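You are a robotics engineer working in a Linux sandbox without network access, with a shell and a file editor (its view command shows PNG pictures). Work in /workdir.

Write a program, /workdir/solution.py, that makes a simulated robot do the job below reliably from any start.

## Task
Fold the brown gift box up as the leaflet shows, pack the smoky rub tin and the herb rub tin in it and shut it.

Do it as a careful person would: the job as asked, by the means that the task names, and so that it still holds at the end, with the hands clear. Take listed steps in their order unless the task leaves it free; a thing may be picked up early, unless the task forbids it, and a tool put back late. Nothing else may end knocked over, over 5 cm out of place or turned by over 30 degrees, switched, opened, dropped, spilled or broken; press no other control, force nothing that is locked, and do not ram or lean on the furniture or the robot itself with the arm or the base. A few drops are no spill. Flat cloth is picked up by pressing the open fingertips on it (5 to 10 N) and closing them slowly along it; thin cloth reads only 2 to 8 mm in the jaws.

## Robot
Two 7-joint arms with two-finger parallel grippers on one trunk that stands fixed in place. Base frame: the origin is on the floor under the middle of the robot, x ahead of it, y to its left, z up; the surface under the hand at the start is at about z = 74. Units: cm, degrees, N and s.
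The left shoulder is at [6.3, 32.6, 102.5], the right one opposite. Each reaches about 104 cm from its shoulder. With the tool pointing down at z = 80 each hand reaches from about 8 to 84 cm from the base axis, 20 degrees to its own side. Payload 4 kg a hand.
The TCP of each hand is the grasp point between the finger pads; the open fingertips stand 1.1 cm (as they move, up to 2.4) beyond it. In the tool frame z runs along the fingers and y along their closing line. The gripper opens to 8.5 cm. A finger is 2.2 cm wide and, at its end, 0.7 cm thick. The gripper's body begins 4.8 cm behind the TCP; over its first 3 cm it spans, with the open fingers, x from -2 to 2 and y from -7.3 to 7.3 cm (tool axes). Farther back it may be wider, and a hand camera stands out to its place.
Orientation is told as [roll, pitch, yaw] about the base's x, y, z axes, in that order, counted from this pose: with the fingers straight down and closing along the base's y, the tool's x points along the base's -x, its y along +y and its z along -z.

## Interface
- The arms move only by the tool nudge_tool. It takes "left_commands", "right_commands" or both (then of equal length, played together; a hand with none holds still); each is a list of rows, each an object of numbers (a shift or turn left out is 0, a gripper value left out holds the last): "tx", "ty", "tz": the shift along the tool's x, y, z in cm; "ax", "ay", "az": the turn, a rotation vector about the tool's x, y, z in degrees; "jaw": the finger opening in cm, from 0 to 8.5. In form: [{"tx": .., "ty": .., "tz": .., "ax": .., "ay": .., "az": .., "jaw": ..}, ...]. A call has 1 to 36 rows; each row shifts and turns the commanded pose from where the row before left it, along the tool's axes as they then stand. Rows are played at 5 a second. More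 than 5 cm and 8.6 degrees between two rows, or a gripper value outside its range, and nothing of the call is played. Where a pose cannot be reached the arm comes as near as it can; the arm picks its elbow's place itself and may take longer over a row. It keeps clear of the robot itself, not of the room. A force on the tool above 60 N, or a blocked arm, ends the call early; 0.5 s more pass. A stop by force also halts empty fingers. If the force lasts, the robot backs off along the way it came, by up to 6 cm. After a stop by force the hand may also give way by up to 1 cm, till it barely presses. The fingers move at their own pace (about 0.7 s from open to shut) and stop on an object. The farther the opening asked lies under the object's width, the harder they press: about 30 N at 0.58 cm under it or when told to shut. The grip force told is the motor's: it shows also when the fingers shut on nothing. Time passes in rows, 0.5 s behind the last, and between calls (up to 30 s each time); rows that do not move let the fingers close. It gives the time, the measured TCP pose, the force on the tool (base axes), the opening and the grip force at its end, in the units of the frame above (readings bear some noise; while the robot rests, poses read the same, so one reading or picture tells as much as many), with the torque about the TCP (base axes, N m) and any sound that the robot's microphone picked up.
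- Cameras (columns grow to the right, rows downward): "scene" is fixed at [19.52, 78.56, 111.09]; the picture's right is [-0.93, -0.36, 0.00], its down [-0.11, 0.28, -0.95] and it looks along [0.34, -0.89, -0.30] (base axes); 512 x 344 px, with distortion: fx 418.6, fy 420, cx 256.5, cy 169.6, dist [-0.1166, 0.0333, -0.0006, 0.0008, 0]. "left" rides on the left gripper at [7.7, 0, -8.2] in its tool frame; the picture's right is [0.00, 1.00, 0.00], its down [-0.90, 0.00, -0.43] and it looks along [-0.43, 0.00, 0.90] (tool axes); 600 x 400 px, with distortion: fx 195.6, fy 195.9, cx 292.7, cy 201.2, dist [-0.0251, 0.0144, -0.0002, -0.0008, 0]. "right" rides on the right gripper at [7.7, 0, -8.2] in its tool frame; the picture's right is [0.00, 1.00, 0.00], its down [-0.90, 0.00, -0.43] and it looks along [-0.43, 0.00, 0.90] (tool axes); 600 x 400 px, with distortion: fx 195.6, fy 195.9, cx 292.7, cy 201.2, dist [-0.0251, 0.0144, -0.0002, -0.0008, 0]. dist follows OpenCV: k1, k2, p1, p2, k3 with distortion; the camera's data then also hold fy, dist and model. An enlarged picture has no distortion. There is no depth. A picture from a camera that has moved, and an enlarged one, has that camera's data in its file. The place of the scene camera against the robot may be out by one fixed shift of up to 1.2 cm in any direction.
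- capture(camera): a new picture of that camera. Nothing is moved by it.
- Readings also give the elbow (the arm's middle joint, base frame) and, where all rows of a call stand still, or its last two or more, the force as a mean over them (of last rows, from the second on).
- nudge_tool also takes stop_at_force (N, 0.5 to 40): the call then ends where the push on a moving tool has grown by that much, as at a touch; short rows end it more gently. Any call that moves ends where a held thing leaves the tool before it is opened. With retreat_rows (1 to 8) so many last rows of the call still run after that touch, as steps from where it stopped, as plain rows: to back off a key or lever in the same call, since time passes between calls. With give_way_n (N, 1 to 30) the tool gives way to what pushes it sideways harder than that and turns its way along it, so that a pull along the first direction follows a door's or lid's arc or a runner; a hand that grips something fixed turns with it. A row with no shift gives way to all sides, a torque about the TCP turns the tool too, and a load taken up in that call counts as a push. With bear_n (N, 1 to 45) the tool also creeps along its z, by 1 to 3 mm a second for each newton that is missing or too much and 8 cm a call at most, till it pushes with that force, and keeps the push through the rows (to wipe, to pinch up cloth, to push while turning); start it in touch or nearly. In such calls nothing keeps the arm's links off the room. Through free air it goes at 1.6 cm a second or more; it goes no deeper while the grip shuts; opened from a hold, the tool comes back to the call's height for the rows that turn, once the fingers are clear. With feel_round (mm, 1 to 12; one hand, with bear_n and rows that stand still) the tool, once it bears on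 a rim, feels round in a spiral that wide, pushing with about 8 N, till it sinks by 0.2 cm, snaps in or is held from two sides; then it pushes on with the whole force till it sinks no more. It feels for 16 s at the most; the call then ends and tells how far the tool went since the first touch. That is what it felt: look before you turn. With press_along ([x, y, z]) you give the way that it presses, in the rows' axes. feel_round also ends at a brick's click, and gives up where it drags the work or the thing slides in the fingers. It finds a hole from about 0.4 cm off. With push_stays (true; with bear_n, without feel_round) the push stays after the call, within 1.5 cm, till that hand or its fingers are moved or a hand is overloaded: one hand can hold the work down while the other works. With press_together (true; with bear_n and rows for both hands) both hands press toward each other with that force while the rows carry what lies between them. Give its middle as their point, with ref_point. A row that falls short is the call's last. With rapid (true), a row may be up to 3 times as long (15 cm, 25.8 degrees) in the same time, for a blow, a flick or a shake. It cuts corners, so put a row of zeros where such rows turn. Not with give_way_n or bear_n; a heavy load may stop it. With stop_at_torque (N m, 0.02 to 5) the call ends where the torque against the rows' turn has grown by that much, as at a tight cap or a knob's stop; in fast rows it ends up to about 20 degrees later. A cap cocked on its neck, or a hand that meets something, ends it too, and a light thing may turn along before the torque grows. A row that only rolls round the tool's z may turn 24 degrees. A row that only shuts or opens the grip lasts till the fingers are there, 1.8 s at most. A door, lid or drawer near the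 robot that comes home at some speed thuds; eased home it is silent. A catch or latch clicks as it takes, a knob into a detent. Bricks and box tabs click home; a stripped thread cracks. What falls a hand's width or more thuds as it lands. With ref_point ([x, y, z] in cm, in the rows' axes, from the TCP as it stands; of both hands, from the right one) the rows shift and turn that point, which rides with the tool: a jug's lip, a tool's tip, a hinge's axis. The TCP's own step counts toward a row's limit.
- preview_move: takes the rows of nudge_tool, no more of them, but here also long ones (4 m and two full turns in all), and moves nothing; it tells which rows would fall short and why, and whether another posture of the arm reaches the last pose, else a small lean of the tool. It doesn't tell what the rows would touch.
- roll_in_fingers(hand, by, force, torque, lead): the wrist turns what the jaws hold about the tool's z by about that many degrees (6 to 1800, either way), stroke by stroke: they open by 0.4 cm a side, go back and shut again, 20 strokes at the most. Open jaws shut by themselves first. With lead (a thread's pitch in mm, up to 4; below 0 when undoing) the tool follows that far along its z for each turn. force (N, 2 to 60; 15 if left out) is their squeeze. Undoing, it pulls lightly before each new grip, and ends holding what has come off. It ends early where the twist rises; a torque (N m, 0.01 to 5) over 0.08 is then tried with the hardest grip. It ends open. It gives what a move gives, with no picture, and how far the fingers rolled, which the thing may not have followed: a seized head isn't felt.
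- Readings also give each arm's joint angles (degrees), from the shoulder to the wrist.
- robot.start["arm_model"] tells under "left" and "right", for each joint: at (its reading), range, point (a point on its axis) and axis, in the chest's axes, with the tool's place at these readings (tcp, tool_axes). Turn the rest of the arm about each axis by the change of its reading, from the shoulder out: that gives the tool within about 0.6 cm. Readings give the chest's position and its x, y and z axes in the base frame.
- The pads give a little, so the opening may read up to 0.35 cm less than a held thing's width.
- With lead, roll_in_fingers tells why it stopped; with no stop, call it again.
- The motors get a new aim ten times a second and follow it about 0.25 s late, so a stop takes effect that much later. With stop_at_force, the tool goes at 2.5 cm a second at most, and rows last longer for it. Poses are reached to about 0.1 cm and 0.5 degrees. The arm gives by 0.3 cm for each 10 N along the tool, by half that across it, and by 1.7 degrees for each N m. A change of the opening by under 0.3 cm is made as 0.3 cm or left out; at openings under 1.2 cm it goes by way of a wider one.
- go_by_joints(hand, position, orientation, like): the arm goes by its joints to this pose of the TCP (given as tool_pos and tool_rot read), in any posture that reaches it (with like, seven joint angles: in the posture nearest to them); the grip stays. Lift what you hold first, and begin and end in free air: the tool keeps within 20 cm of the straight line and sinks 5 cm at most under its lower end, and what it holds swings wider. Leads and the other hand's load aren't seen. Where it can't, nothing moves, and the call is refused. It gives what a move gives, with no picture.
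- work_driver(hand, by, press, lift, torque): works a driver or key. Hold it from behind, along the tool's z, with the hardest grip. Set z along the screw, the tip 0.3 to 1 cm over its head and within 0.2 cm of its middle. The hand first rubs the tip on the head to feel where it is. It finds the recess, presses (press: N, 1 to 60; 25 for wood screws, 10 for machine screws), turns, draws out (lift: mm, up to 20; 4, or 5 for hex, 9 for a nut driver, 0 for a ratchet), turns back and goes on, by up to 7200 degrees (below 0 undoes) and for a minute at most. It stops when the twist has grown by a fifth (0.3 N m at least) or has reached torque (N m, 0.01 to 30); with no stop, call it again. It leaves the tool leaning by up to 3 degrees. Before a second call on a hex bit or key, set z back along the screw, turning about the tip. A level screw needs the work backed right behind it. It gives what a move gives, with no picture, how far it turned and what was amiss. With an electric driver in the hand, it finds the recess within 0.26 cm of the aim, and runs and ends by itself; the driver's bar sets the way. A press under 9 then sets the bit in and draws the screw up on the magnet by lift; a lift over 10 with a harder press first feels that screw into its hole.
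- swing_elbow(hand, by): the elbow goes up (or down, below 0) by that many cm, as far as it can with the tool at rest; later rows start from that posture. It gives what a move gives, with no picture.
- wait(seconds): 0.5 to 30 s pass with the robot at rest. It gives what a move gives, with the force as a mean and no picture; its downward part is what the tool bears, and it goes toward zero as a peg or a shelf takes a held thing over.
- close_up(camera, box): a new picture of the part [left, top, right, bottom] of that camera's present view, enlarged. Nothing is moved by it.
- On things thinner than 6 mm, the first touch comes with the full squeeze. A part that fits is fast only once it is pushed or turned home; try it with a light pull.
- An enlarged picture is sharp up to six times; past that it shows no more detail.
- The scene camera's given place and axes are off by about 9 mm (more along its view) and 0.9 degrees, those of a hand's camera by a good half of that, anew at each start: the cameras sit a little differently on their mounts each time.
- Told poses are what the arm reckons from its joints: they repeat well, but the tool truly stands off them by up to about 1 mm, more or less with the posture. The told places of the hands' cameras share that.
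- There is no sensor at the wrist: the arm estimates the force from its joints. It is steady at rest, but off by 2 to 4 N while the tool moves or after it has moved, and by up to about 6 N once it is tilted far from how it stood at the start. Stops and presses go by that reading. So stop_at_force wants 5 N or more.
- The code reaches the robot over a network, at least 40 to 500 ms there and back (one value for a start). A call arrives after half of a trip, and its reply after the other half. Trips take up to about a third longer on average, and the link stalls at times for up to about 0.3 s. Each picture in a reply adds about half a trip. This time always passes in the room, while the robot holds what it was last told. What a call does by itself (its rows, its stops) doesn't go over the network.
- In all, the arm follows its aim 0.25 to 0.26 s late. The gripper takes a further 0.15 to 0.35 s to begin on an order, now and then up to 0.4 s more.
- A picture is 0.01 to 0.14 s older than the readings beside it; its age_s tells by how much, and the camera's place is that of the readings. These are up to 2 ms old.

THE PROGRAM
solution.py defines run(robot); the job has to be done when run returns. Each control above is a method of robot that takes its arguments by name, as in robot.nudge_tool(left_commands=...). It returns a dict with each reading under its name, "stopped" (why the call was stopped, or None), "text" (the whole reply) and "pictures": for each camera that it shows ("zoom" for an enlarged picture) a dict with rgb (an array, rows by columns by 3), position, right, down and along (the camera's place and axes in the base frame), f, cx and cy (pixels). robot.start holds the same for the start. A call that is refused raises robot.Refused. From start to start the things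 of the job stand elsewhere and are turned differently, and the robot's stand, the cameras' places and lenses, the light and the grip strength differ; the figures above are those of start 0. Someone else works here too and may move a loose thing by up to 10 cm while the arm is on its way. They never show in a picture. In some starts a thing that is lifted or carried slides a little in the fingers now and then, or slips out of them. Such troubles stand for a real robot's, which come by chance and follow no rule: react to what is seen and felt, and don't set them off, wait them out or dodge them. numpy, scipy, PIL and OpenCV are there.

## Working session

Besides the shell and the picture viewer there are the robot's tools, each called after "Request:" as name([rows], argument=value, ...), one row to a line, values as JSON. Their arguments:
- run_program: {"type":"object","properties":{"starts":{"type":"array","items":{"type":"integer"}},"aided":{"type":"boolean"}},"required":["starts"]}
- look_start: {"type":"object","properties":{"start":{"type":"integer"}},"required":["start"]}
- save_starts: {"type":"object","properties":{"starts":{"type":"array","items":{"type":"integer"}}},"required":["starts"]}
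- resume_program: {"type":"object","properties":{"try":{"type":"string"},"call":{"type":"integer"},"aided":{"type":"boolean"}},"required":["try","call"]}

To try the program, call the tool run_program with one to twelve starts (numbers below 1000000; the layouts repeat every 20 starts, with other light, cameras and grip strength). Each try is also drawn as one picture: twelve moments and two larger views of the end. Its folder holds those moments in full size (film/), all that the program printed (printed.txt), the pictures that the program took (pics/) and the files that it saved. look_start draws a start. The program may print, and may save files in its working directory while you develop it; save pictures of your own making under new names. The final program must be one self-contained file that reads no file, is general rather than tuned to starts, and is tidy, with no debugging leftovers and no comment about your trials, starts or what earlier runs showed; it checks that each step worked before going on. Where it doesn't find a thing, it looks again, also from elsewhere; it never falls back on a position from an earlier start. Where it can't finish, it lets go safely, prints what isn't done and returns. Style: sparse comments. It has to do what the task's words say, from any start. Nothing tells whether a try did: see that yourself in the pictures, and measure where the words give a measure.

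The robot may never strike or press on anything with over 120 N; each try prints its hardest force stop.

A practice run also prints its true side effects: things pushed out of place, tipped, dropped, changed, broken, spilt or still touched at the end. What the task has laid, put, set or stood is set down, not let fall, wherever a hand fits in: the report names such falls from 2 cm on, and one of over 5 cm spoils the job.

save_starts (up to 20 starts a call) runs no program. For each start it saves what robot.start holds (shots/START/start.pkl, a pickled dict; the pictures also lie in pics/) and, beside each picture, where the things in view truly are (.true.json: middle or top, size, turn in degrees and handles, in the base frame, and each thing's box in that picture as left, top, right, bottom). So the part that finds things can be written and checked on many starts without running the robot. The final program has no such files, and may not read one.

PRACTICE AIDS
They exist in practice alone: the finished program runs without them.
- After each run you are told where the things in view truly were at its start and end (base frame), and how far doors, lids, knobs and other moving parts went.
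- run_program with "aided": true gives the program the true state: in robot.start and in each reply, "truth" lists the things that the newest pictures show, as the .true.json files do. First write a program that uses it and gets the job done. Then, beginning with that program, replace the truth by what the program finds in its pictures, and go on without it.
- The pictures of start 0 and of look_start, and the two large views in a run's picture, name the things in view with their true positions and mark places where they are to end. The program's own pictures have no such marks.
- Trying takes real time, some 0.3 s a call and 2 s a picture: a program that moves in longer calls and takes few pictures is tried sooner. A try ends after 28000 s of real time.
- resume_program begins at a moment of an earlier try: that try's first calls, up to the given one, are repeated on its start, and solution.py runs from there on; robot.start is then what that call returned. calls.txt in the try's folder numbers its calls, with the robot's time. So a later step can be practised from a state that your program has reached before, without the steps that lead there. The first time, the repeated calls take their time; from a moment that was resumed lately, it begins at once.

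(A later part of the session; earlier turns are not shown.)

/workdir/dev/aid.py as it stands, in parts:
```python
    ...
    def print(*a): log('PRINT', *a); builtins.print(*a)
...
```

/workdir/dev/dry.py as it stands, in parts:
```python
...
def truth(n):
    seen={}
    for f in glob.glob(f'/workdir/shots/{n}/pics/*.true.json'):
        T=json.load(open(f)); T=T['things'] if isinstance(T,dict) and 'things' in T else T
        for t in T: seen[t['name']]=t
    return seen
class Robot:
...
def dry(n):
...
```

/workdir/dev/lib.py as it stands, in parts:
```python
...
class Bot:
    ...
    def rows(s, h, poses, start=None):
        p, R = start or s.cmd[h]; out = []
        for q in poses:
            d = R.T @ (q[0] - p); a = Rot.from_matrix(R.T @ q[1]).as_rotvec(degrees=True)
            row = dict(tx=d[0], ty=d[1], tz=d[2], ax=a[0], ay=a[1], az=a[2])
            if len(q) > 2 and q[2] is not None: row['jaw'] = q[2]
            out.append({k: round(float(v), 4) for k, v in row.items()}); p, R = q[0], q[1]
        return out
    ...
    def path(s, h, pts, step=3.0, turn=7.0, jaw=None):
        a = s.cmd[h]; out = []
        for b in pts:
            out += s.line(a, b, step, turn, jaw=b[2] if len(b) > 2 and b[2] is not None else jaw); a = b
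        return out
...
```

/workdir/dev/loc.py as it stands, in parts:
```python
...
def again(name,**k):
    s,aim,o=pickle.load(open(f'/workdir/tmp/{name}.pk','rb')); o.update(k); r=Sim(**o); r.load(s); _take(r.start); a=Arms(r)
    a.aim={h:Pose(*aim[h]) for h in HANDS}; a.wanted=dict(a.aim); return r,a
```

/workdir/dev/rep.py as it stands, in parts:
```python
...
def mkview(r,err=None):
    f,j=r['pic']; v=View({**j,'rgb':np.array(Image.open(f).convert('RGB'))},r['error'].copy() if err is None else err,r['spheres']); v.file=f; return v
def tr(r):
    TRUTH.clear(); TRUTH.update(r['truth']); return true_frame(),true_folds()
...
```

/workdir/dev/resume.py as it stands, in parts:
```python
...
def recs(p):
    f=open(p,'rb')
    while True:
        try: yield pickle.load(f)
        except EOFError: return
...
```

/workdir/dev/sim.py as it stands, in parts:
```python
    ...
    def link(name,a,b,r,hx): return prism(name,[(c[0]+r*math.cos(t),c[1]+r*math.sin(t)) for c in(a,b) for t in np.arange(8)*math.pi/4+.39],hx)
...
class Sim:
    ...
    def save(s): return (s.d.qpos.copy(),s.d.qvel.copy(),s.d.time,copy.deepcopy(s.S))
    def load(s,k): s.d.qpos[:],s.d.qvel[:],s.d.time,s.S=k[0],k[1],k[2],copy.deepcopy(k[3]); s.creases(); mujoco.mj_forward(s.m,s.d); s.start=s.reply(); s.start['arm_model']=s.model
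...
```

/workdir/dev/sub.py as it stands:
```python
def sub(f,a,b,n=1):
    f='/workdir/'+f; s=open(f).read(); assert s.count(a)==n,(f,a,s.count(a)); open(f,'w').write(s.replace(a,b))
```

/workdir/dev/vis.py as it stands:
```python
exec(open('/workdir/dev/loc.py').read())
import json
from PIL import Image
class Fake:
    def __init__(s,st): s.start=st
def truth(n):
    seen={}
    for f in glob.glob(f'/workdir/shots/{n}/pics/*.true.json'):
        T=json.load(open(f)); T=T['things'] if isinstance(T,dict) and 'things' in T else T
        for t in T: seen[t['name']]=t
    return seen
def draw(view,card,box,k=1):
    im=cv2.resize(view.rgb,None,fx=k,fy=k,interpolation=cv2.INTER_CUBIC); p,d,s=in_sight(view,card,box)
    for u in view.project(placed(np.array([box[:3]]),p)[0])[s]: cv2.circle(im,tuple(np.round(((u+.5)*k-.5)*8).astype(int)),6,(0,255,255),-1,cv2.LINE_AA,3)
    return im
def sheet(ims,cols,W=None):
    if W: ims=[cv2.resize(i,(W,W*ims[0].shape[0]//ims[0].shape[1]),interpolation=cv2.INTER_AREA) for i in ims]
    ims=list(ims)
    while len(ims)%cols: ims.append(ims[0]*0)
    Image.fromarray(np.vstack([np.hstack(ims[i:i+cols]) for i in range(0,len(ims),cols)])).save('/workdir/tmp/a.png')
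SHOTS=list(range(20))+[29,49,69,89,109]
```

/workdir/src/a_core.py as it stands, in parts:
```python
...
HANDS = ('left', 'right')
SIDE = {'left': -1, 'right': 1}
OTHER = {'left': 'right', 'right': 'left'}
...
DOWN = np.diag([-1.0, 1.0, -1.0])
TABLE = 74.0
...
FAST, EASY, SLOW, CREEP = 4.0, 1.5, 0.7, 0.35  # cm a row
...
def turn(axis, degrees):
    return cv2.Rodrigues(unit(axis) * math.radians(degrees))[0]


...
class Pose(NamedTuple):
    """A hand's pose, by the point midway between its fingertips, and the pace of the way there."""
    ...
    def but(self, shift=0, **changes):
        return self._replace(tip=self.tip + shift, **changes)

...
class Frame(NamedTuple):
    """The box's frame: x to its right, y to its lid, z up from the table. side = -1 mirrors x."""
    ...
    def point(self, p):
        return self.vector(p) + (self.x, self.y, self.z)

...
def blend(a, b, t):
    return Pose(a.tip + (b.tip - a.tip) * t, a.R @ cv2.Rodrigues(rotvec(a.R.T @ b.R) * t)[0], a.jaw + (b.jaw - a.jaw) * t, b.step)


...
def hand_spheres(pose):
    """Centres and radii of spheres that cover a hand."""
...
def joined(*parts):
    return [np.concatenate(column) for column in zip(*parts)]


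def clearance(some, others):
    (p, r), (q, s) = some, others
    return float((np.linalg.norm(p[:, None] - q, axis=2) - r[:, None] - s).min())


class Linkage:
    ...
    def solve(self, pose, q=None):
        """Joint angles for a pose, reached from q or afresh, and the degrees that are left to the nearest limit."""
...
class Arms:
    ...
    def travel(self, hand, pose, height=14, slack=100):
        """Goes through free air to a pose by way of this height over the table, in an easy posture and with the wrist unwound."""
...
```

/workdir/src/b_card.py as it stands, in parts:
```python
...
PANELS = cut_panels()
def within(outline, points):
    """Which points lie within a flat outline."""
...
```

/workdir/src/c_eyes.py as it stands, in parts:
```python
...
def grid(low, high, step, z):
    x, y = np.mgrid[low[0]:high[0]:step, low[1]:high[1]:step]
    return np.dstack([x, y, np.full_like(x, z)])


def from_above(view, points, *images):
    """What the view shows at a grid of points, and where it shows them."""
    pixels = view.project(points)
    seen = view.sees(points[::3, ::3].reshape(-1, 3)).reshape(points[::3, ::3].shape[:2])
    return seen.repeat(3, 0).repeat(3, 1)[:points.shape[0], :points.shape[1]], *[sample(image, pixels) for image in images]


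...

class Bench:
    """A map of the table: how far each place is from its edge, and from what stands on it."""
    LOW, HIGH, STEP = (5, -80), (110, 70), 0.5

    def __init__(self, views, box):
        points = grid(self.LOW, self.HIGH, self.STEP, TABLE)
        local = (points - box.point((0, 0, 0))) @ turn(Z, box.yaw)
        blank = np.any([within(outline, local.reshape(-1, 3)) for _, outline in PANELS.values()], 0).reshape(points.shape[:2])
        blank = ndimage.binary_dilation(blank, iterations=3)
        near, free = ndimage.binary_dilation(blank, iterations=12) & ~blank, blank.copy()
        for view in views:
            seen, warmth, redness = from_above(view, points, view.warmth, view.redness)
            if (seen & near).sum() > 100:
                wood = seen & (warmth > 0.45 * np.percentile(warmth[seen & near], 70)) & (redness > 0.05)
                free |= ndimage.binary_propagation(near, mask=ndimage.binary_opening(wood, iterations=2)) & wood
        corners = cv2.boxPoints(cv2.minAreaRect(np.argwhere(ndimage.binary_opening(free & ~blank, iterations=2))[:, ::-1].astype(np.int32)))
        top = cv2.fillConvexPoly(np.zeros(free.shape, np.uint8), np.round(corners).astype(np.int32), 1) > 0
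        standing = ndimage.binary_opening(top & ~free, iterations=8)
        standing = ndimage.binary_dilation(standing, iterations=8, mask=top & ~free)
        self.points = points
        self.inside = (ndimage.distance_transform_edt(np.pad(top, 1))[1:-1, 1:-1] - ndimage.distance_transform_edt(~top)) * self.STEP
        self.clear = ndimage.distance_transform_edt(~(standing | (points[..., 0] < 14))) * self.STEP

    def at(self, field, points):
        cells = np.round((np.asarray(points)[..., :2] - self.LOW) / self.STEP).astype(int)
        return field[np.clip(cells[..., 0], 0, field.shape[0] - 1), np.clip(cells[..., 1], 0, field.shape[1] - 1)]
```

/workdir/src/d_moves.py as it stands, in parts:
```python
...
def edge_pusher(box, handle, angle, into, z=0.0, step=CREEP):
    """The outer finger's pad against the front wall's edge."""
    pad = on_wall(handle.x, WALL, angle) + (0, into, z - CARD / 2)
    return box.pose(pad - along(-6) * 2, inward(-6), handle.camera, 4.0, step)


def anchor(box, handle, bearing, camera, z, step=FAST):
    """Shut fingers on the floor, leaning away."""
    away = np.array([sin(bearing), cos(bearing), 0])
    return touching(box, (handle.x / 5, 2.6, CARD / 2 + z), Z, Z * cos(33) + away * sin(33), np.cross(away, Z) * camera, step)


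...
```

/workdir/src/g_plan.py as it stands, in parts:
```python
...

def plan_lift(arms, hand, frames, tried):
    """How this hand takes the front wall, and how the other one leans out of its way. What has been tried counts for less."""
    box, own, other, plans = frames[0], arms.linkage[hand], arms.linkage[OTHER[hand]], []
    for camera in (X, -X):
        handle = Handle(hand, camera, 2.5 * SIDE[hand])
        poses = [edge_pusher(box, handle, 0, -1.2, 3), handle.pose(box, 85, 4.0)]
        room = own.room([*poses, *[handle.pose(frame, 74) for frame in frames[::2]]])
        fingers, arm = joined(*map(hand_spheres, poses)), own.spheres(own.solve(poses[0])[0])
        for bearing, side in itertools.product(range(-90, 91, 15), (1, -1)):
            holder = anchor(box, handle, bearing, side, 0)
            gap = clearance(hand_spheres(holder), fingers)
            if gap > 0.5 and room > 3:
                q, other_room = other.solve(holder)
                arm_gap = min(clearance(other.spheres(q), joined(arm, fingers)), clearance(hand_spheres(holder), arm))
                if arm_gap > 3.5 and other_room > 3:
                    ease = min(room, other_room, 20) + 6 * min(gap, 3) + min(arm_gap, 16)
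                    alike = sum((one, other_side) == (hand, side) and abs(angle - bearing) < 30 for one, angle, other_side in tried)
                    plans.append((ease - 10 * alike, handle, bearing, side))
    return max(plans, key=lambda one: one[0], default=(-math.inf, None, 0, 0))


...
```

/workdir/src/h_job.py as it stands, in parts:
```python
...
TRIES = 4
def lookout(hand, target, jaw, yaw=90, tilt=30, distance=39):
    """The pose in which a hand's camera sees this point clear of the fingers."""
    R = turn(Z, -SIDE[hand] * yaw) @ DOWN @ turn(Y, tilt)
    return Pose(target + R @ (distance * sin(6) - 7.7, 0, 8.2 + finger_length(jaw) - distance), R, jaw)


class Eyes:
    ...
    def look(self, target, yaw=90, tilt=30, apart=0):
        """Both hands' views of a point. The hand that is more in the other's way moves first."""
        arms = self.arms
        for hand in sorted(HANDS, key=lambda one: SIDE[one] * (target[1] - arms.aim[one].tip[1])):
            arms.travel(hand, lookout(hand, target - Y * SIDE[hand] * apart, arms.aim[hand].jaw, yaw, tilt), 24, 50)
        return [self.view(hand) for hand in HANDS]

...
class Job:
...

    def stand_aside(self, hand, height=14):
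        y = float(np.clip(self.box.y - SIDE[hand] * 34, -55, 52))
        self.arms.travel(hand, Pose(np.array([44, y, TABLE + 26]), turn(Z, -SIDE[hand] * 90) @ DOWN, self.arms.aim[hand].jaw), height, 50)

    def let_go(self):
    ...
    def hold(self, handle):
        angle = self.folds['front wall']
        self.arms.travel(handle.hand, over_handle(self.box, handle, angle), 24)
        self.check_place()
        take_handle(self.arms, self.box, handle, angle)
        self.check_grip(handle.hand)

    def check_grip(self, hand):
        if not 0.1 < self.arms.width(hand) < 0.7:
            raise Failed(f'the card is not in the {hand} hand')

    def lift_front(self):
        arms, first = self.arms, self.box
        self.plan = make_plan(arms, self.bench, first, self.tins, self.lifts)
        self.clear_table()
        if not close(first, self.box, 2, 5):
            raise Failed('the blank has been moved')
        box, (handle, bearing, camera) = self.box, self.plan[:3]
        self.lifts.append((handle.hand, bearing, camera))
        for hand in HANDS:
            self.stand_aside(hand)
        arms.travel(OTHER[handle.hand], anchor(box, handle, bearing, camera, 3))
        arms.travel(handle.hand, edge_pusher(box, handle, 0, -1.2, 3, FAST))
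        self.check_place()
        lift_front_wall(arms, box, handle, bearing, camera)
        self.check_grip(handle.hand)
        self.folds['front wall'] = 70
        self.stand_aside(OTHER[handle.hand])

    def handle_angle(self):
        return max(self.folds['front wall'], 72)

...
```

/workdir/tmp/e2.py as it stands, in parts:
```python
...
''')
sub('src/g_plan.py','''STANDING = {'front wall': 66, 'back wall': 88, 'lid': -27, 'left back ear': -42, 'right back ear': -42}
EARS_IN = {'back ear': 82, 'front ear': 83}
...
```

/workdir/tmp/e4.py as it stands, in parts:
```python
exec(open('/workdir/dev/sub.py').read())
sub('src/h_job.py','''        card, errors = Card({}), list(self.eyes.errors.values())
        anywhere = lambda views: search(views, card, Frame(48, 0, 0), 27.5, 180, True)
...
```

```bash
cd /workdir; ls runs/040_start179/film; grep -n "" runs/040_start179/calls.txt | sed -n 38,70p | cut -c1-230; tail -4 runs/040_start179/aims.txt | cut -c1-420; grep "out of reach" runs/040_start179/log.txt | cut -c1-200 | sed -n '5,48p' | cut -d' ' -f4,17- | uniq -c
```

```text
00_0s.png
01_18s.png
02_37s.png
03_63s.png
04_74s.png
05_87s.png
06_98s.png
07_111s.png
08_127s.png
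09_150s.png
10_167s.png
11_180s.png
38:38 92.8 s nudge_tool
39:39 94.5 s nudge_tool
40:40 96.4 s nudge_tool
41:41 98.2 s nudge_tool
42:42 100.4 s nudge_tool
43:43 102.1 s nudge_tool
44:44 104.5 s nudge_tool
45:45 106.8 s nudge_tool
46:46 107.4 s capture
47:47 108.1 s capture
48:48 110.9 s nudge_tool
49:49 113.2 s nudge_tool
50:50 120.3 s nudge_tool
51:51 123.6 s nudge_tool
52:52 124.8 s nudge_tool
53:53 126.0 s nudge_tool
54:54 127.2 s nudge_tool
55:55 128.4 s nudge_tool
56:56 129.7 s nudge_tool
57:57 130.9 s nudge_tool
58:58 132.0 s nudge_tool
59:59 133.2 s nudge_tool
60:60 134.4 s nudge_tool
61:61 135.6 s nudge_tool
62:62 136.8 s nudge_tool
63:63 138.0 s nudge_tool
64:64 139.3 s nudge_tool
65:65 140.5 s nudge_tool
66:66 141.7 s nudge_tool
67:67 143.0 s nudge_tool
68:68 144.1 s nudge_tool
69:69 145.4 s nudge_tool
70:70 146.6 s nudge_tool
(120.3, {'left': [[44.0, 16.5577, 100.0], [[-0.0, -1.0, 0.0], [-1.0, 0.0, 0.0], [0.0, 0.0, -1.0]], 8.0], 'right': [[42.5876, -15.5805, 77.7085], [[-0.441548, -0.752487, -0.488671], [-0.897238, 0.370313, 0.240484], [0.0, 0.544639, -0.838671]], 0.0]})
(141.7, {'left': [[31.9668, -18.3574, 88.6013], [[0.519516, -0.850268, 0.084544], [-0.854454, -0.516558, 0.055468], [-0.003491, -0.101056, -0.994875]], 4.0], 'right': [[42.5876, -15.5805, 77.7085], [[-0.441548, -0.752487, -0.488671], [-0.897238, 0.370313, 0.240484], [0.0, 0.544639, -0.838671]], 0.0]})
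(161.0, {'left': [[31.9668, -18.3874, 89.5313], [[0.519516, -0.850268, 0.084544], [-0.854454, -0.516558, 0.055468], [-0.003491, -0.101056, -0.994875]], 4.0], 'right': [[42.5876, -15.5805, 77.7085], [[-0.441548, -0.752487, -0.488671], [-0.897238, 0.370313, 0.240484], [0.0, 0.544639, -0.838671]], 0.0]})
(180.1, {'left': [[31.9668, -18.3874, 89.5313], [[0.519516, -0.850268, 0.084544], [-0.854454, -0.516558, 0.055468], [-0.003491, -0.101056, -0.994875]], 4.0], 'right': [[42.5876, -15.5805, 77.7085], [[-0.441548, -0.752487, -0.488671], [-0.897238, 0.370313, 0.240484], [0.0, 0.544639, -0.838671]], 0.0]})
     12 left 1 (row 1: the arm would meet the other arm; short by 2.5 cm and 1.0 degrees)
      1 left 1 (row 1: the arm would meet the other arm; short by 2.2 cm and 0.0 degrees)
     15 left 1 (row 1: the arm would meet the other arm; short by 2.7 cm and 0.0 degrees)
     16 left 1 (row 1: the arm would meet the other arm; short by 2.8 cm and 0.0 degrees)
```

```bash
cd /workdir; python3 -c "
from PIL import Image; import glob
f=sorted(glob.glob('runs/040_start179/film/*.png')); print(f); im=Image.open('runs/040_start179/film.png'); print(im.size)
a=[Image.open(x).convert('RGB') for x in f[-2:]]; print(a[0].size)
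w,h=a[0].size; o=Image.new('RGB',(2*w,h)); o.paste(a[0],(0,0)); o.paste(a[1].resize((w,h)),(w,0)); o.thumbnail((1000,500)); o.save('tmp/a.png')"
```

```text
['runs/040_start179/film/00_0s.png', 'runs/040_start179/film/01_18s.png', 'runs/040_start179/film/02_37s.png', 'runs/040_start179/film/03_63s.png', 'runs/040_start179/film/04_74s.png', 'runs/040_start179/film/05_87s.png', 'runs/040_start179/film/06_98s.png', 'runs/040_start179/film/07_111s.png', 'runs/040_start179/film/08_127s.png', 'runs/040_start179/film/09_150s.png', 'runs/040_start179/film/10_167s.png', 'runs/040_start179/film/11_180s.png']
(1280, 1000)
(640, 400)
```

View /workdir/tmp/a.png

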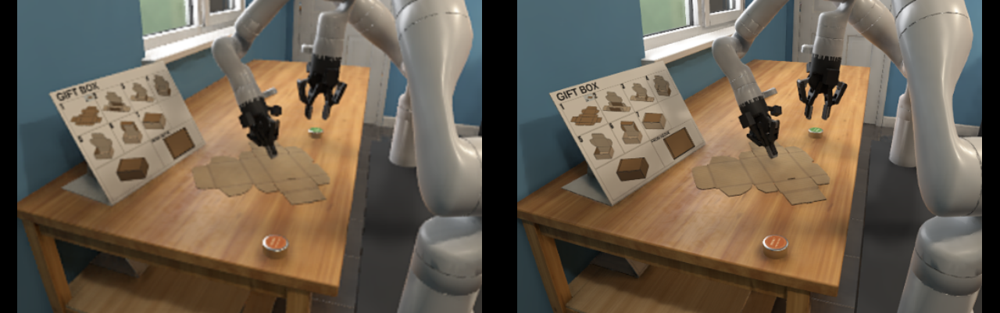

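```bash
cd /workdir; cat > tmp/e5.py <<'EOF'
exec(open('/workdir/dev/sub.py').read())
sub('src/g_plan.py','''def plan_lift(arms, hand, frames, tried):
    """How this hand takes the front wall, and how the other one leans out of its way. What has been tried counts for less."""
''','''def aside(hand, box, jaw=0.0):
    return Pose(np.array([44, np.clip(box.y - SIDE[hand] * 34, -55, 52), TABLE + 26]), turn(Z, -SIDE[hand] * 90) @ DOWN, jaw)


def plan_lift(arms, hand, frames, tried):
    """How this hand takes the front wall, and how the other one keeps out of its way. What has been tried counts for less."""
''')
sub('src/g_plan.py','''                q, other_room = other.solve(holder)
                arm_gap = min(clearance(other.spheres(q), joined(arm, fingers)), clearance(hand_spheres(holder), arm))
                if arm_gap > 3.5 and other_room > 3:
''','''                q, other_room = other.solve(holder)
                arm_gap = math.inf
                for pose in (holder, *[blend(holder.but(Z * 13), aside(OTHER[hand], box), t) for t in (0, 0.3, 0.6)]):
                    q, spheres = other.solve(pose, q)[0], hand_spheres(pose)
                    arm_gap = min(arm_gap, clearance(other.spheres(q), joined(arm, fingers)), clearance(spheres, arm), 8 + clearance(spheres, fingers))
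                if arm_gap > 2 and other_room > 3:
''')
sub('src/h_job.py','''        y = float(np.clip(self.box.y - SIDE[hand] * 34, -55, 52))
        self.arms.travel(hand, Pose(np.array([44, y, TABLE + 26]), turn(Z, -SIDE[hand] * 90) @ DOWN, self.arms.aim[hand].jaw), height, 50)
''','''        self.arms.travel(hand, aside(hand, self.box, self.arms.aim[hand].jaw), 14, 50)
''')
sub('src/h_job.py','def stand_aside(self, hand, height=14):','def stand_aside(self, hand):')
sub('src/h_job.py','''        arms.travel(OTHER[handle.hand], anchor(box, handle, bearing, camera, 3))
        arms.travel(handle.hand, edge_pusher(box, handle, 0, -1.2, 3, FAST))
''','''        arms.travel(handle.hand, edge_pusher(box, handle, 0, -1.2, 3, FAST))
        arms.travel(OTHER[handle.hand], anchor(box, handle, bearing, camera, 3))
''')
sub('src/h_job.py','''        self.check_grip(handle.hand)
        self.folds['front wall'] = 70
        self.stand_aside(OTHER[handle.hand])
''','''        self.stand_aside(OTHER[handle.hand])
        self.check_grip(handle.hand)
        self.folds['front wall'] = 70
''')
sub('src/h_job.py','''        """Both hands' views of a point. The hand that is more in the other's way moves first."""
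        arms = self.arms
        for hand in sorted(HANDS, key=lambda one: SIDE[one] * (target[1] - arms.aim[one].tip[1])):
            arms.travel(hand, lookout(hand, target - Y * SIDE[hand] * apart, arms.aim[hand].jaw, yaw, tilt), 24, 50)
        return''','''        """Both hands' views of a point. The hand that is more in the other's way moves first; one that is held up goes again."""
        arms = self.arms
        turns = sorted(HANDS, key=lambda one: SIDE[one] * (target[1] - arms.aim[one].tip[1]))
        for hand in itertools.islice(turns, TRIES):
            try:
                arms.travel(hand, lookout(hand, target - Y * SIDE[hand] * apart, arms.aim[hand].jaw, yaw, tilt), 24, 50)
            except Failed:
                turns.append(hand)
        return''')
EOF
python3 tmp/e5.py; cat > tmp/p1.py <<'EOF'
__name__='x'; exec(open('/workdir/dev/dry.py').read())
import time
from multiprocessing import Pool
st=pickle.load(open('/workdir/shots/19/start.pkl','rb')); arms=Arms(Robot(st))
def one(b):
    b=Frame(*b); out=[]; t=time.process_time()
    for h in HANDS:
        e,handle,bearing,side=plan_lift(arms,h,[b],[]); out.append(f'{h[0]} {e:.0f} {bearing}' if handle else f'{h[0]} --')
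    return f'{np.round(b[:3]).astype(int)} '+' | '.join(out)
L=[(*truth(n)['brown gift box']['centre'][:2],truth(n)['brown gift box']['yaw']) for n in range(20)]
rng=np.random.default_rng(0); Rn=[(rng.uniform(37,53),rng.uniform(-20,12),rng.uniform(-220,40)) for _ in range(60)]
R=[one(b) for b in L]; print(*[f'{i} {r}' for i,r in enumerate(R)],sep='\n')
R=[one(b) for b in Rn]; print('none:',[r for r in R if r.count('--')==2])
EOF
export OMP_NUM_THREADS=1; time python3 tmp/p1.py
```

```text
0 [  45   11 -150] l 39 30 | r 30 -75
1 [  51    0 -139] l 39 30 | r 32 -90
2 [  45   -7 -148] l 39 30 | r 32 -90
3 [ 52 -12 -30] l -- | r 39 -30
4 [ 46  -4 -39] l 33 90 | r 39 -30
5 [ 35   4 -72] l 39 30 | r 37 -30
6 [  42    1 -156] l 39 30 | r 31 -90
7 [  39  -11 -114] l 39 30 | r 34 -30
8 [ 38   5 -27] l 33 90 | r 39 -15
9 [ 43  -2 179] l 38 15 | r --
10 [  44  -10 -110] l 39 30 | r 37 -45
11 [ 42   0 -92] l 39 30 | r 39 -30
12 [ 50   5 -15] l -- | r 39 -30
13 [  38    0 -161] l 39 15 | r 31 -60
14 [  35   15 -124] l -- | r 34 -45
15 [  57   12 -126] l 39 30 | r 24 -75
16 [ 50  -6 146] l 38 60 | r 12 75
17 [ 44   5 -88] l 38 30 | r 39 -30
18 [ 51  -4 -89] l 39 30 | r 39 -45
19 [ 41 -18 -56] l 35 60 | r --
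none: []
real	1m10.095s
user	1m9.700s
sys	0m0.052s
```

```bash
cd /workdir; cat > tmp/l1.py <<'EOF'
import sys; sys.path.insert(0,'/workdir/dev')
from resume import recs
import glob
for d in sys.argv[1:]:
    last={}
    for k,r in recs(d+'/rec.pk'):
        if k=='view':
            for n,t in r['truth'].items():
                if 'now' in t or n.startswith('brown') or 'inside' in n or 'tin' in n: continue
                if n in last and max(abs(a-b) for a,b in zip(last[n],t['centre']))>.15: print(d,r['t'],n,last[n],t['centre'])
                last[n]=t['centre']
    print(d,{n:v for n,v in last.items()})
EOF
python3 tmp/l1.py runs/040_start* runs/039_start* | cut -c1-200; grep -n "plan\|reach\|== look" runs/040_start173/log.txt | cut -c1-180
```

```text
runs/040_start164 {'gift box leaflet': [82.1, 4.4, 87.3]}
runs/040_start166 {'gift box leaflet': [77.5, -9.9, 87.3]}
runs/040_start168 {'gift box leaflet': [81.3, 4.4, 87.3]}
runs/040_start169 {}
runs/040_start170 {'gift box leaflet': [77.9, -0.1, 87.3]}
runs/040_start171 {'gift box leaflet': [90.0, -14.2, 87.3]}
runs/040_start172 {'gift box leaflet': [81.0, 13.9, 87.3]}
runs/040_start173 656.0 gift box leaflet [71.7, -4.2, 87.3] [74.1, -3.5, 87.3]
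runs/040_start173 {'gift box leaflet': [74.1, -3.5, 87.3]}
runs/040_start176 {}
runs/040_start177 {}
runs/040_start178 {}
runs/040_start179 {}
runs/039_start140 {'gift box leaflet': [87.5, 0.6, 87.3]}
runs/039_start141 {}
runs/039_start142 {}
runs/039_start143 {}
runs/039_start145 {'gift box leaflet': [78.6, -1.7, 87.3]}
runs/039_start147 {'gift box leaflet': [85.4, -12.3, 87.3]}
runs/039_start154 {'gift box leaflet': [77.2, -2.3, 87.3]}
runs/039_start155 {}
4:   plan left 1 15 1 [ 44   4 192] [ 48  -2 270] [ 46 -15 315] right
12:== look q0.69 0cpu 58s err 0.08 -0.09 -0.3 
20:== look q0.68 0cpu 81s err 0.09 -0.10 -0.4 
34:== look q0.66 1cpu 137s err 0.02 -0.10 -0.7 
60:== look q0.53 3cpu 218s err -0.05 -0.17 -0.3 
69:== look q0.60 0cpu 255s err -0.11 -0.09 -0.6 
89:== look q0.59 3cpu 339s err -0.03 -0.10 0.1 
111:== look q0.62 3cpu 436s err -0.10 -0.10 -0.5 
135:== look q0.60 7cpu 511s err -0.15 -0.10 -0.3 
162:== look q0.59 7cpu 593s err -0.05 -0.04 -0.7 LIW=117/96 LWT=59/84 BAD
169:== look q0.62 1cpu 627s err -0.10 0.03 -0.7 
177:== look q0.61 0cpu 656s err -0.17 0.02 -0.7 
188:== look q0.63 2cpu 710s err -0.13 0.07 -0.9 
197:== look q0.63 2cpu 752s err -0.09 -0.04 -0.8 
203:  KEY right hand out of reach, approached as far as the arm can row 1 (row 1: joint 6 at its end (1 is at the shoulder); short by 1.0 cm and 1.0 degrees)
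204:== look q0.60 1cpu 782s err -0.10 0.28 -0.1 
205:  KEY right hand out of reach, approached as far as the arm can row 18 (row 18: joint 6 at its end (1 is at the shoulder); short by 0.5 cm and 2.0 degrees)
214:== look q0.62 2cpu 822s err -0.13 0.19 0.1 
224:== look q0.70 2cpu 874s err -0.08 0.19 -0.7 
```

```bash
cd /workdir; sed -n 163,177p runs/040_start173/log.txt | cut -c1-160; cat > tmp/l2.py <<'EOF'
exec(open('/workdir/dev/rep.py').read())
R=[r for k,r in load('040_start173') if k=='view']
print([(r['t'],r['truth'].get('gift box leaflet',{}).get('centre')) for r in R if 'gift box leaflet' in r['fresh']][-8:])
print([ (r['t']) for r in R if 'gift box leaflet' in r['fresh']])
print(R[-1]['truth']['gift box leaflet'])
S=[r for k,r in load('040_start173') if k=='state'][0]
V=[mkview(r,R[8]['error'] if r['hand']==R[8]['hand'] else R[9]['error']) for r in R[:6]]; T,F=tr(R[5]); b=Bench(V,T)
im=np.dstack([np.clip(b.clear*12,0,255),(b.inside>0)*120,(b.clear==0)*255]).astype(np.uint8)[::-1,::-1]
a=cv2.resize(im,None,fx=2,fy=2,interpolation=0); v=cv2.resize(V[5].rgb,(630,420))
Image.fromarray(np.hstack([a,v])).save('/workdir/tmp/a.png')
P=b.points[(b.clear==0)&(b.points[...,0]>20)]
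for y in range(-30,30,6): print(y,P[np.abs(P[:,1]-y)<1,0].min(initial=200),end='; ')
EOF
python3 tmp/l2.py
```

```text
   tin herb 2 None [ 35.  -44.2  75.2]
taketin1 609s L=-34 L:w8.00 
taketin2 610s  L:w5.08 
settin1 618s  
settin2 619s box(48.1,-2.3,-0.1) -93 t0 L:w5.75 
settin3 621s  
== look q0.62 1cpu 627s err -0.10 0.03 -0.7 
   tin herb 2 None [ 35.  -44.2  75.2]
   tin herb 2 None [ 35.  -44.2  75.2]
taketin1 636s  R:w8.05 
taketin2 638s  R:w5.08 
settin1 647s  
settin2 648s  R:w5.75 
settin3 650s  
== look q0.61 0cpu 656s err -0.17 0.02 -0.7 
[(663.6, [74.1, -3.5, 87.3]), (663.6, [74.1, -3.5, 87.3]), (719.2, [74.1, -3.5, 87.3]), (719.2, [74.1, -3.5, 87.3]), (763.2, [74.1, -3.5, 87.3]), (763.2, [74.1, -3.5, 87.3]), (791.6, [74.1, -3.5, 87.3]), (791.6, [74.1, -3.5, 87.3])]
[0.0, 0.0, 663.6, 663.6, 719.2, 719.2, 763.2, 763.2, 791.6, 791.6]
{'name': 'gift box leaflet', 'centre': [74.1, -3.5, 87.3], 'size': [42.0, 19.3, 26.5], 'yaw': -95.0, 'tilt': 0, 'foot_top_z': [74.0, 100.5]}
-30 200.0; -24 61.5; -18 62.0; -12 62.0; -6 62.5; 0 63.0; 6 74.0; 12 73.0; 18 74.0; 24 200.0; 
```

View /workdir/tmp/a.png

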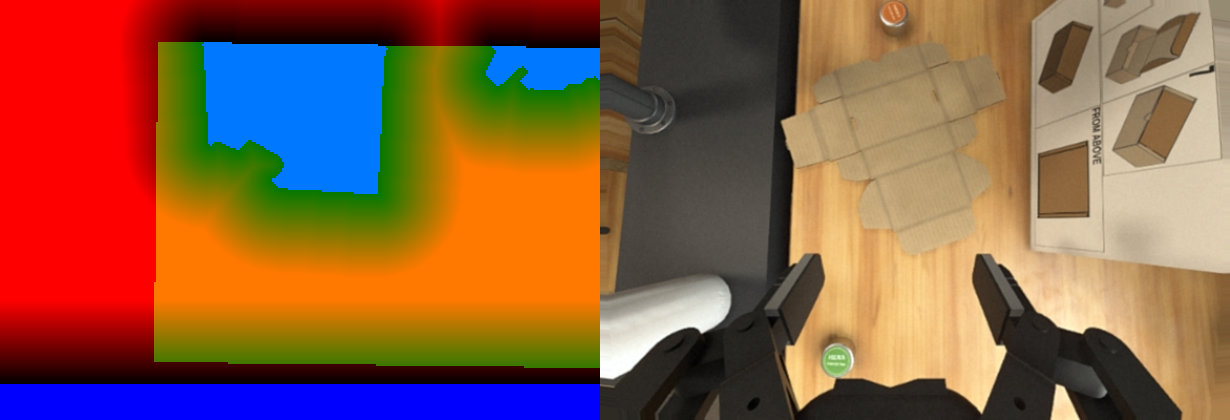

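```bash
cd /workdir; cat > tmp/l3.py <<'EOF'
exec(open('/workdir/dev/rep.py').read())
R=[r for k,r in load(sys.argv[1]) if k=='view']
E={r['hand']:r['error'] for r in R[6:12]}
V=[mkview(r,E[r['hand']]) for r in R[:6]]; T,F=tr(R[5])
points=grid(Bench.LOW,Bench.HIGH,Bench.STEP,TABLE); ims=[]; ms=[]
local = (points - T.point((0, 0, 0))) @ turn(Z, T.yaw)
blank = np.any([within(outline, local.reshape(-1, 3)) for _, outline in PANELS.values()], 0).reshape(points.shape[:2]); blank = ndimage.binary_dilation(blank, iterations=3)
near = ndimage.binary_dilation(blank, iterations=12) & ~blank
for v in V:
    seen,rgb,w,r=from_above(v,points,v.rgb,v.warmth,v.redness); ims.append((rgb*seen[...,None])[::-1,::-1]); ref=np.percentile(w[seen&near],70)
    ms.append((np.dstack([np.clip(w/ref*160,0,255)]*2+[(w>.45*ref)*255.])*seen[...,None]).astype(np.uint8)[::-1,::-1]); print(round(ref,2),np.round(np.percentile(w[seen&near],[10,30,50]),2))
Image.fromarray(np.vstack([np.hstack(ims[:3]),np.hstack(ms[:3]),np.hstack(ims[3:]),np.hstack(ms[3:])])).save('/workdir/tmp/a.png')
EOF
python3 tmp/l3.py 040_start173
```

```text
0.67 [0.45 0.51 0.57]
0.79 [0.62 0.69 0.76]
0.68 [0.06 0.53 0.6 ]
0.77 [0.1  0.65 0.72]
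0.68 [0.07 0.46 0.58]
0.78 [0.1  0.63 0.73]
```

View /workdir/tmp/a.png

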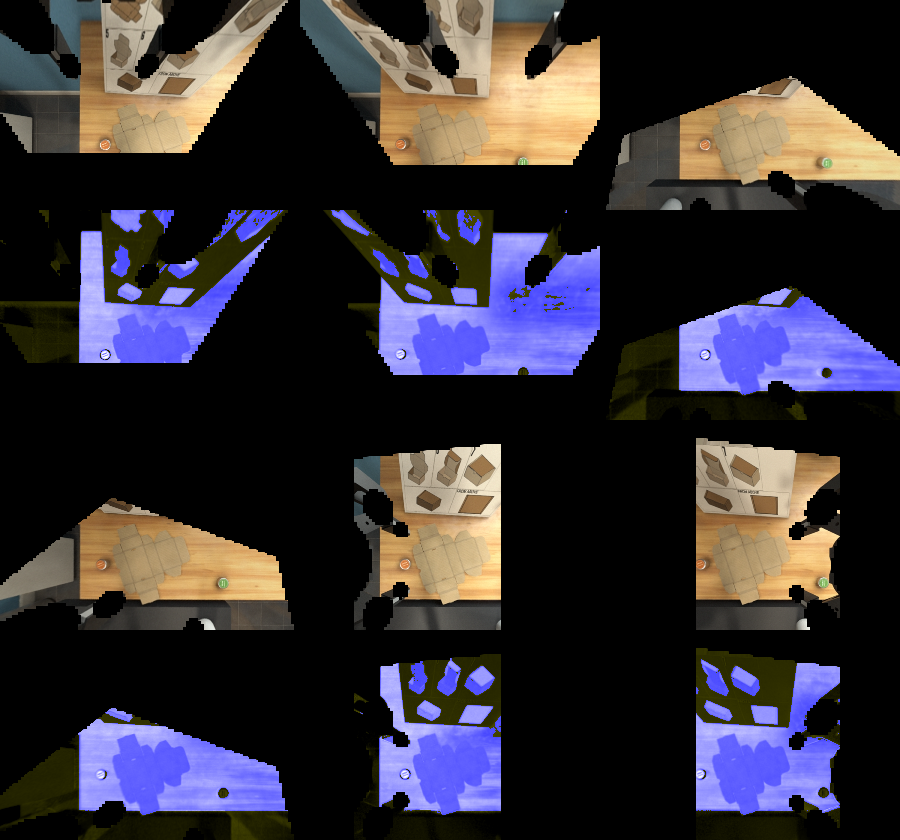

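```bash
cd /workdir; cat > tmp/b0.py <<'EOF'
# caches the survey views of recorded runs
exec(open('/workdir/dev/rep.py').read())
import pickle
C={}
lay={}
for n in range(20):
    for f in glob.glob(f'/workdir/shots/{n}/pics/*.true.json'):
        T=json.load(open(f)); T=T['things'] if isinstance(T,dict) and 'things' in T else T
        for t in T:
            if 'leaflet' in t['name']: lay[n]=t
for d in sorted(glob.glob('/workdir/runs/03[89]_start*')+glob.glob('/workdir/runs/040_start*')):
    run=os.path.basename(d); A=[r for k,r in load(run) if k=='view']; R=A[:6]; E={r['hand']:r['error'] for r in A[6:14]}
    if len(E)<2 or '178' in run: continue
    n=int(run[-3:])%20
    for r in A[:8]:
        if 'gift box leaflet' in r['truth']: lay[n]=r['truth']['gift box leaflet']; break
    C[run]=([{**r,'error':E[r['hand']]} for r in R],tuple(tr(R[5])[0]))
for d in glob.glob('/workdir/runs/040_start*'):
    pass
lay.setdefault(9,{'centre':[85.0,-22.5,87.3],'yaw':-95})
pickle.dump((C,lay),open('/workdir/tmp/surveys.pk','wb')); print(len(C),sorted(lay))
EOF
python3 tmp/b0.py; cat > tmp/b1.py <<'EOF'
exec(open('/workdir/dev/rep.py').read())
import pickle
C,lay=pickle.load(open('/workdir/tmp/surveys.pk','rb')); ims=[]
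for run,(R,T) in C.items():
    V=[mkview(r) for r in R]; T=Frame(*T); b=Bench(V,T); n=int(run[-3:])%20; s=''
    im=np.dstack([(b.inside>0)*200,(b.inside>0)*160,(b.clear==0)*255]).astype(np.uint8)
    if n in lay:
        L=Frame(*lay[n]['centre'][:2],lay[n]['yaw']); edge=np.array([L.point((x,-9.65,0)) for x in np.arange(-21,21.1,1)])
        c=b.at(b.clear,edge); s=f'{c.max():.1f}'
        for p in np.round((edge[:,:2]-Bench.LOW)/Bench.STEP).astype(int):
            if 0<=p[0]<im.shape[0]: im[p[0],p[1]]=(255,0,0)
    im=np.ascontiguousarray(cv2.resize(im[::-1,::-1],None,fx=.6,fy=.6,interpolation=cv2.INTER_AREA)); cv2.putText(im,run[-3:]+' '+s,(2,122),0,.45,(255,255,255)); ims.append(im); print(run[-3:],s,end='; ')
ims+=[ims[0]*0]*(-len(ims)%6)
Image.fromarray(np.vstack([np.hstack(ims[i:i+6]) for i in range(0,len(ims),6)])).save('/workdir/tmp/a.png')
EOF
python3 tmp/b1.py
```

```text
31 [5, 6, 9, 10, 12, 13, 15]
120 ; 121 ; 122 ; 123 ; 125 1.1; 127 ; 132 11.0; 134 ; 135 1.0; 137 ; 139 ; 149 1.4; 140 ; 141 ; 142 ; 143 ; 145 1.0; 147 ; 154 ; 155 1.5; 164 ; 166 5.7; 168 ; 169 1.4; 170 11.0; 171 ; 172 11.4; 173 10.6; 176 ; 177 ; 179 ; 
```

View /workdir/tmp/a.png

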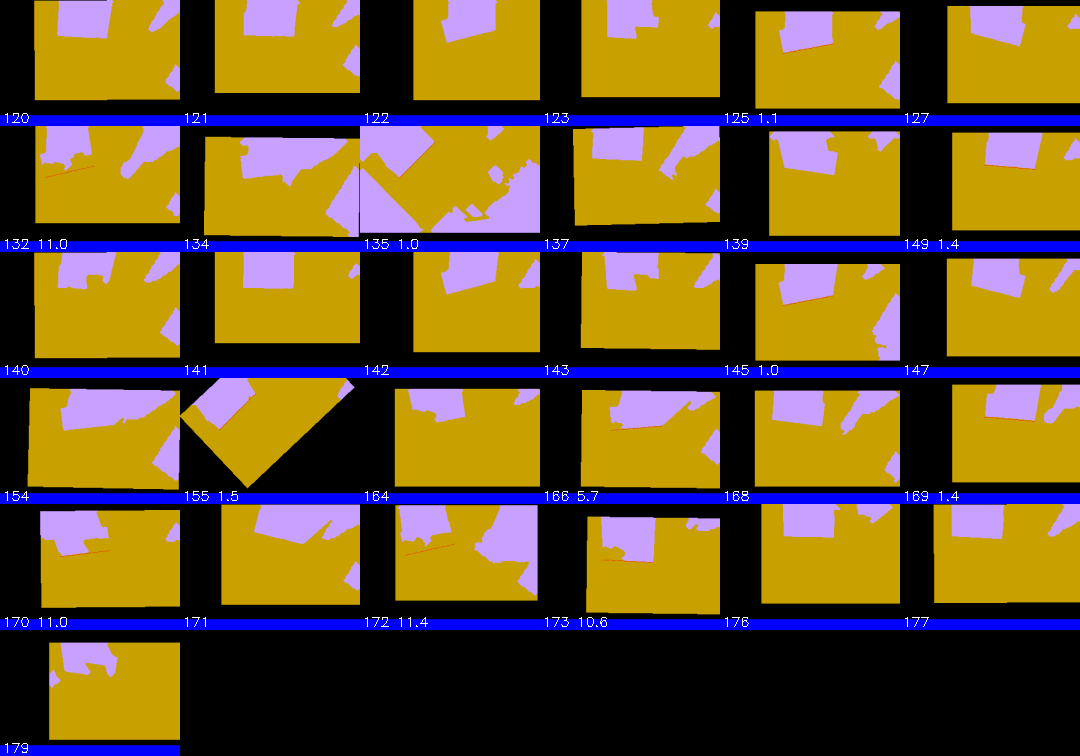

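```bash
cd /workdir; cat > tmp/b2.py <<'EOF'
exec(open('/workdir/dev/rep.py').read())
import pickle
C,lay=pickle.load(open('/workdir/tmp/surveys.pk','rb')); rows=[]
points=grid(Bench.LOW,Bench.HIGH,Bench.STEP,TABLE)
for key in sys.argv[1:]:
    run=[k for k in C if k.endswith(key)][0]; R,T=C[run]; V=[mkview(r) for r in R]; ims=[]
    for v in V:
        seen,rgb=from_above(v,points,v.rgb); ims.append(cv2.resize((rgb*seen[...,None])[::-1,::-1],None,fx=.7,fy=.7,interpolation=cv2.INTER_AREA))
    rows.append(np.hstack(ims))
Image.fromarray(np.vstack(rows)).save('/workdir/tmp/a.png')
EOF
python3 tmp/b2.py 172 170 135 137 154 140
```

```text
(no output)
```

View /workdir/tmp/a.png

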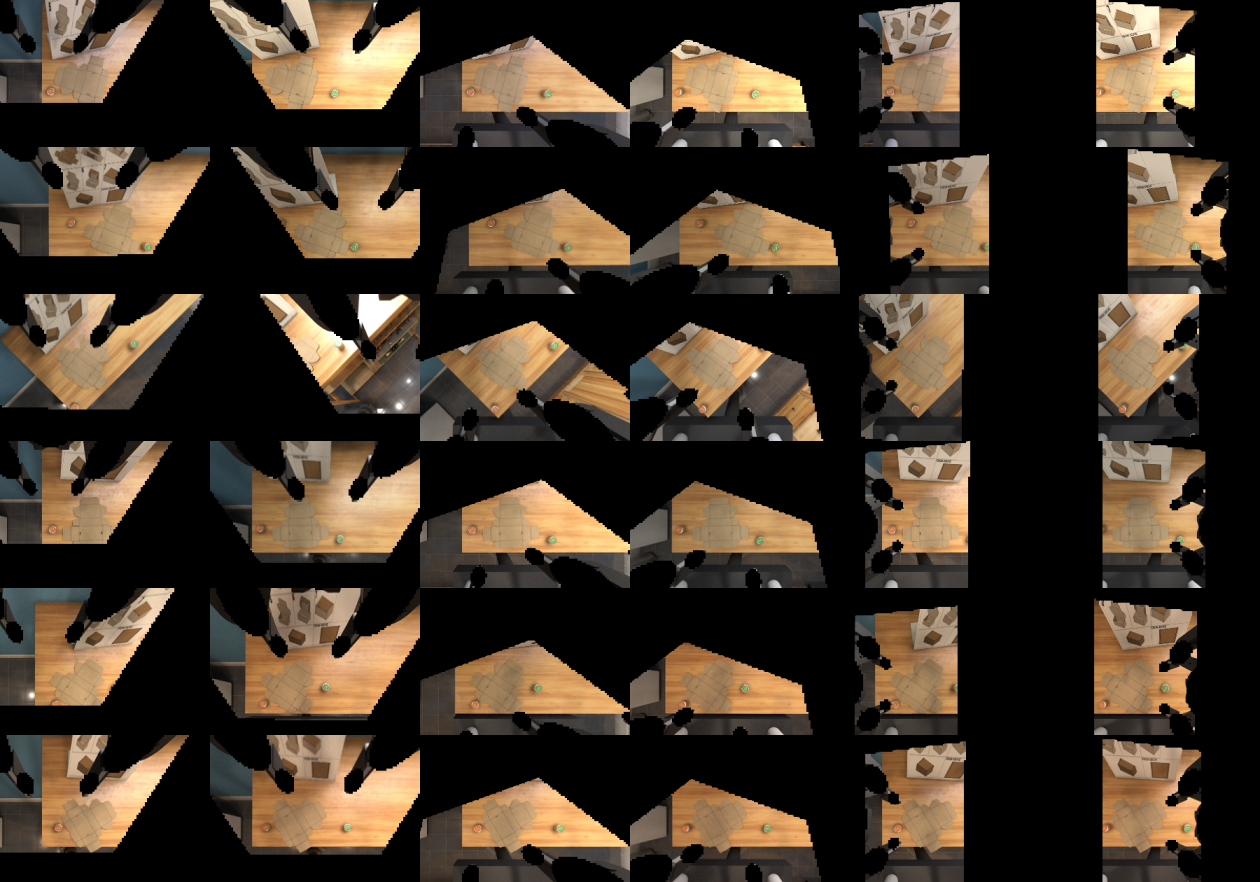

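```bash
cd /workdir; cp src/c_eyes.py tmp/c_eyes_old.py; cat > tmp/e6.py <<'EOF'
s=open('/workdir/src/c_eyes.py').read()
a=s.index("        near, free = ndimage.binary_dilation(blank, iterations=12)"); b=s.index("        self.points = points\n")
s=s[:a]+'''        near, ayes, noes = ndimage.binary_dilation(blank, iterations=8) & ~blank, 0, 0
        for view in views:
            seen, warmth, redness, rgb = from_above(view, points, view.warmth, view.redness, view.rgb)
            if (seen & near).sum() > 100:
                wood = seen & (warmth > 0.5 * np.percentile(warmth[seen & near], 70)) & (redness > 0.05)
                wood &= ndimage.binary_propagation(near | blank, mask=ndimage.binary_opening(wood | blank, iterations=3))
                ayes, noes = ayes + wood, noes + (seen & ~wood & (rgb.max(2) < 245))
        bare = ndimage.binary_propagation(near, mask=ndimage.binary_opening((ayes >= 2) & (ayes > noes) & ~blank, iterations=3))
        cells = np.argwhere(bare)[:, ::-1].astype(np.int32)
        top, around_top = filled(bare, cv2.convexHull(cells)), filled(bare, cv2.boxPoints(cv2.minAreaRect(cells)))
        standing = ndimage.binary_opening(around_top & ~bare & ~blank, iterations=8)
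        standing = ndimage.binary_dilation(standing, iterations=8, mask=around_top & ~bare & ~blank)
'''+s[b:]
s=s.replace('''class Bench:''','''def filled(like, corners):
    return cv2.fillConvexPoly(np.zeros(like.shape, np.uint8), np.round(corners).astype(np.int32), 1) > 0


class Bench:''')
open('/workdir/src/c_eyes.py','w').write(s)
EOF
python3 tmp/e6.py; sed -i 's/im=np.dstack(\[(b.inside>0)\*200,(b.inside>0)\*160,(b.clear==0)\*255\]).astype(np.uint8)/im=np.dstack([(b.inside>0)*200,(b.inside>0)*160,(b.clear==0)*255]).astype(np.uint8); [im.__setitem__(tuple(p),(0,0,0)) for p in np.round((placed(np.array([T[:3]]),Card({}).points)[0][:,:2]-Bench.LOW)\/Bench.STEP).astype(int)]/' tmp/b1.py; python3 tmp/b1.py
```

```text
120 ; 121 ; 122 ; 123 ; 125 1.0; 127 ; 132 2.8; 134 ; 135 0.5; 137 ; 139 ; 149 1.0; 140 ; 141 ; 142 ; 143 ; 145 1.0; 147 ; 154 ; 155 0.7; 164 ; 166 1.1; 168 ; 169 1.1; 170 4.7; 171 ; 172 2.5; 173 0.7; 176 ; 177 ; 179 ; 
```

View /workdir/tmp/a.png

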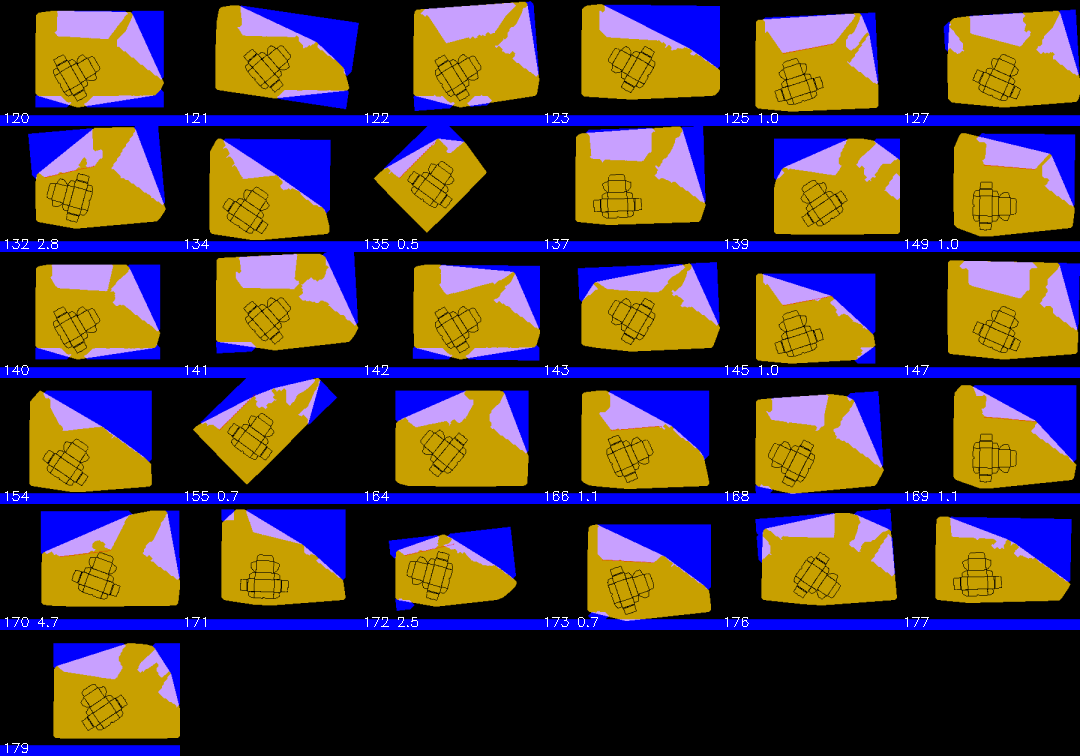

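```bash
cd /workdir; cat > tmp/e7.py <<'EOF'
exec(open('/workdir/dev/sub.py').read())
sub('src/c_eyes.py',"wood &= ndimage.binary_propagation(near | blank, mask=ndimage.binary_opening(wood | blank, iterations=3))","wood = adjoining(blank, wood)")
sub('src/c_eyes.py','''        bare = ndimage.binary_propagation(near, mask=ndimage.binary_opening((ayes >= 2) & (ayes > noes) & ~blank, iterations=3))
        cells = np.argwhere(bare)[:, ::-1].astype(np.int32)
        top, around_top = filled(bare, cv2.convexHull(cells)), filled(bare, cv2.boxPoints(cv2.minAreaRect(cells)))
        standing = ndimage.binary_opening(around_top & ~bare & ~blank, iterations=8)
        standing = ndimage.binary_dilation(standing, iterations=8, mask=around_top & ~bare & ~blank)
''','''        cells = np.argwhere(adjoining(blank, (ayes >= 2) & (ayes > noes) & ~blank))[:, ::-1].astype(np.int32)
        top = filled(blank, cv2.convexHull(cells))
        unknown = filled(blank, cv2.boxPoints(cv2.minAreaRect(cells))) & (ayes <= noes) & ~blank
        standing = ndimage.binary_dilation(ndimage.binary_opening(unknown, iterations=8), iterations=8, mask=unknown)
''')
sub('src/c_eyes.py','''def filled(like''','''def adjoining(seed, mask):
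    """The part of a mask that is joined to the seed by more than a thin link."""
    return ndimage.binary_propagation(seed, mask=ndimage.binary_opening(mask | seed, iterations=3)) & mask


def filled(like''')
EOF
python3 tmp/e7.py; python3 tmp/b1.py
```

```text
120 ; 121 ; 122 ; 123 ; 125 1.0; 127 ; 132 0.5; 134 ; 135 0.5; 137 ; 139 ; 149 1.0; 140 ; 141 ; 142 ; 143 ; 145 1.0; 147 ; 154 ; 155 0.7; 164 ; 166 1.0; 168 ; 169 1.1; 170 1.0; 171 ; 172 55.0; 173 0.7; 176 ; 177 ; 179 ; 
```

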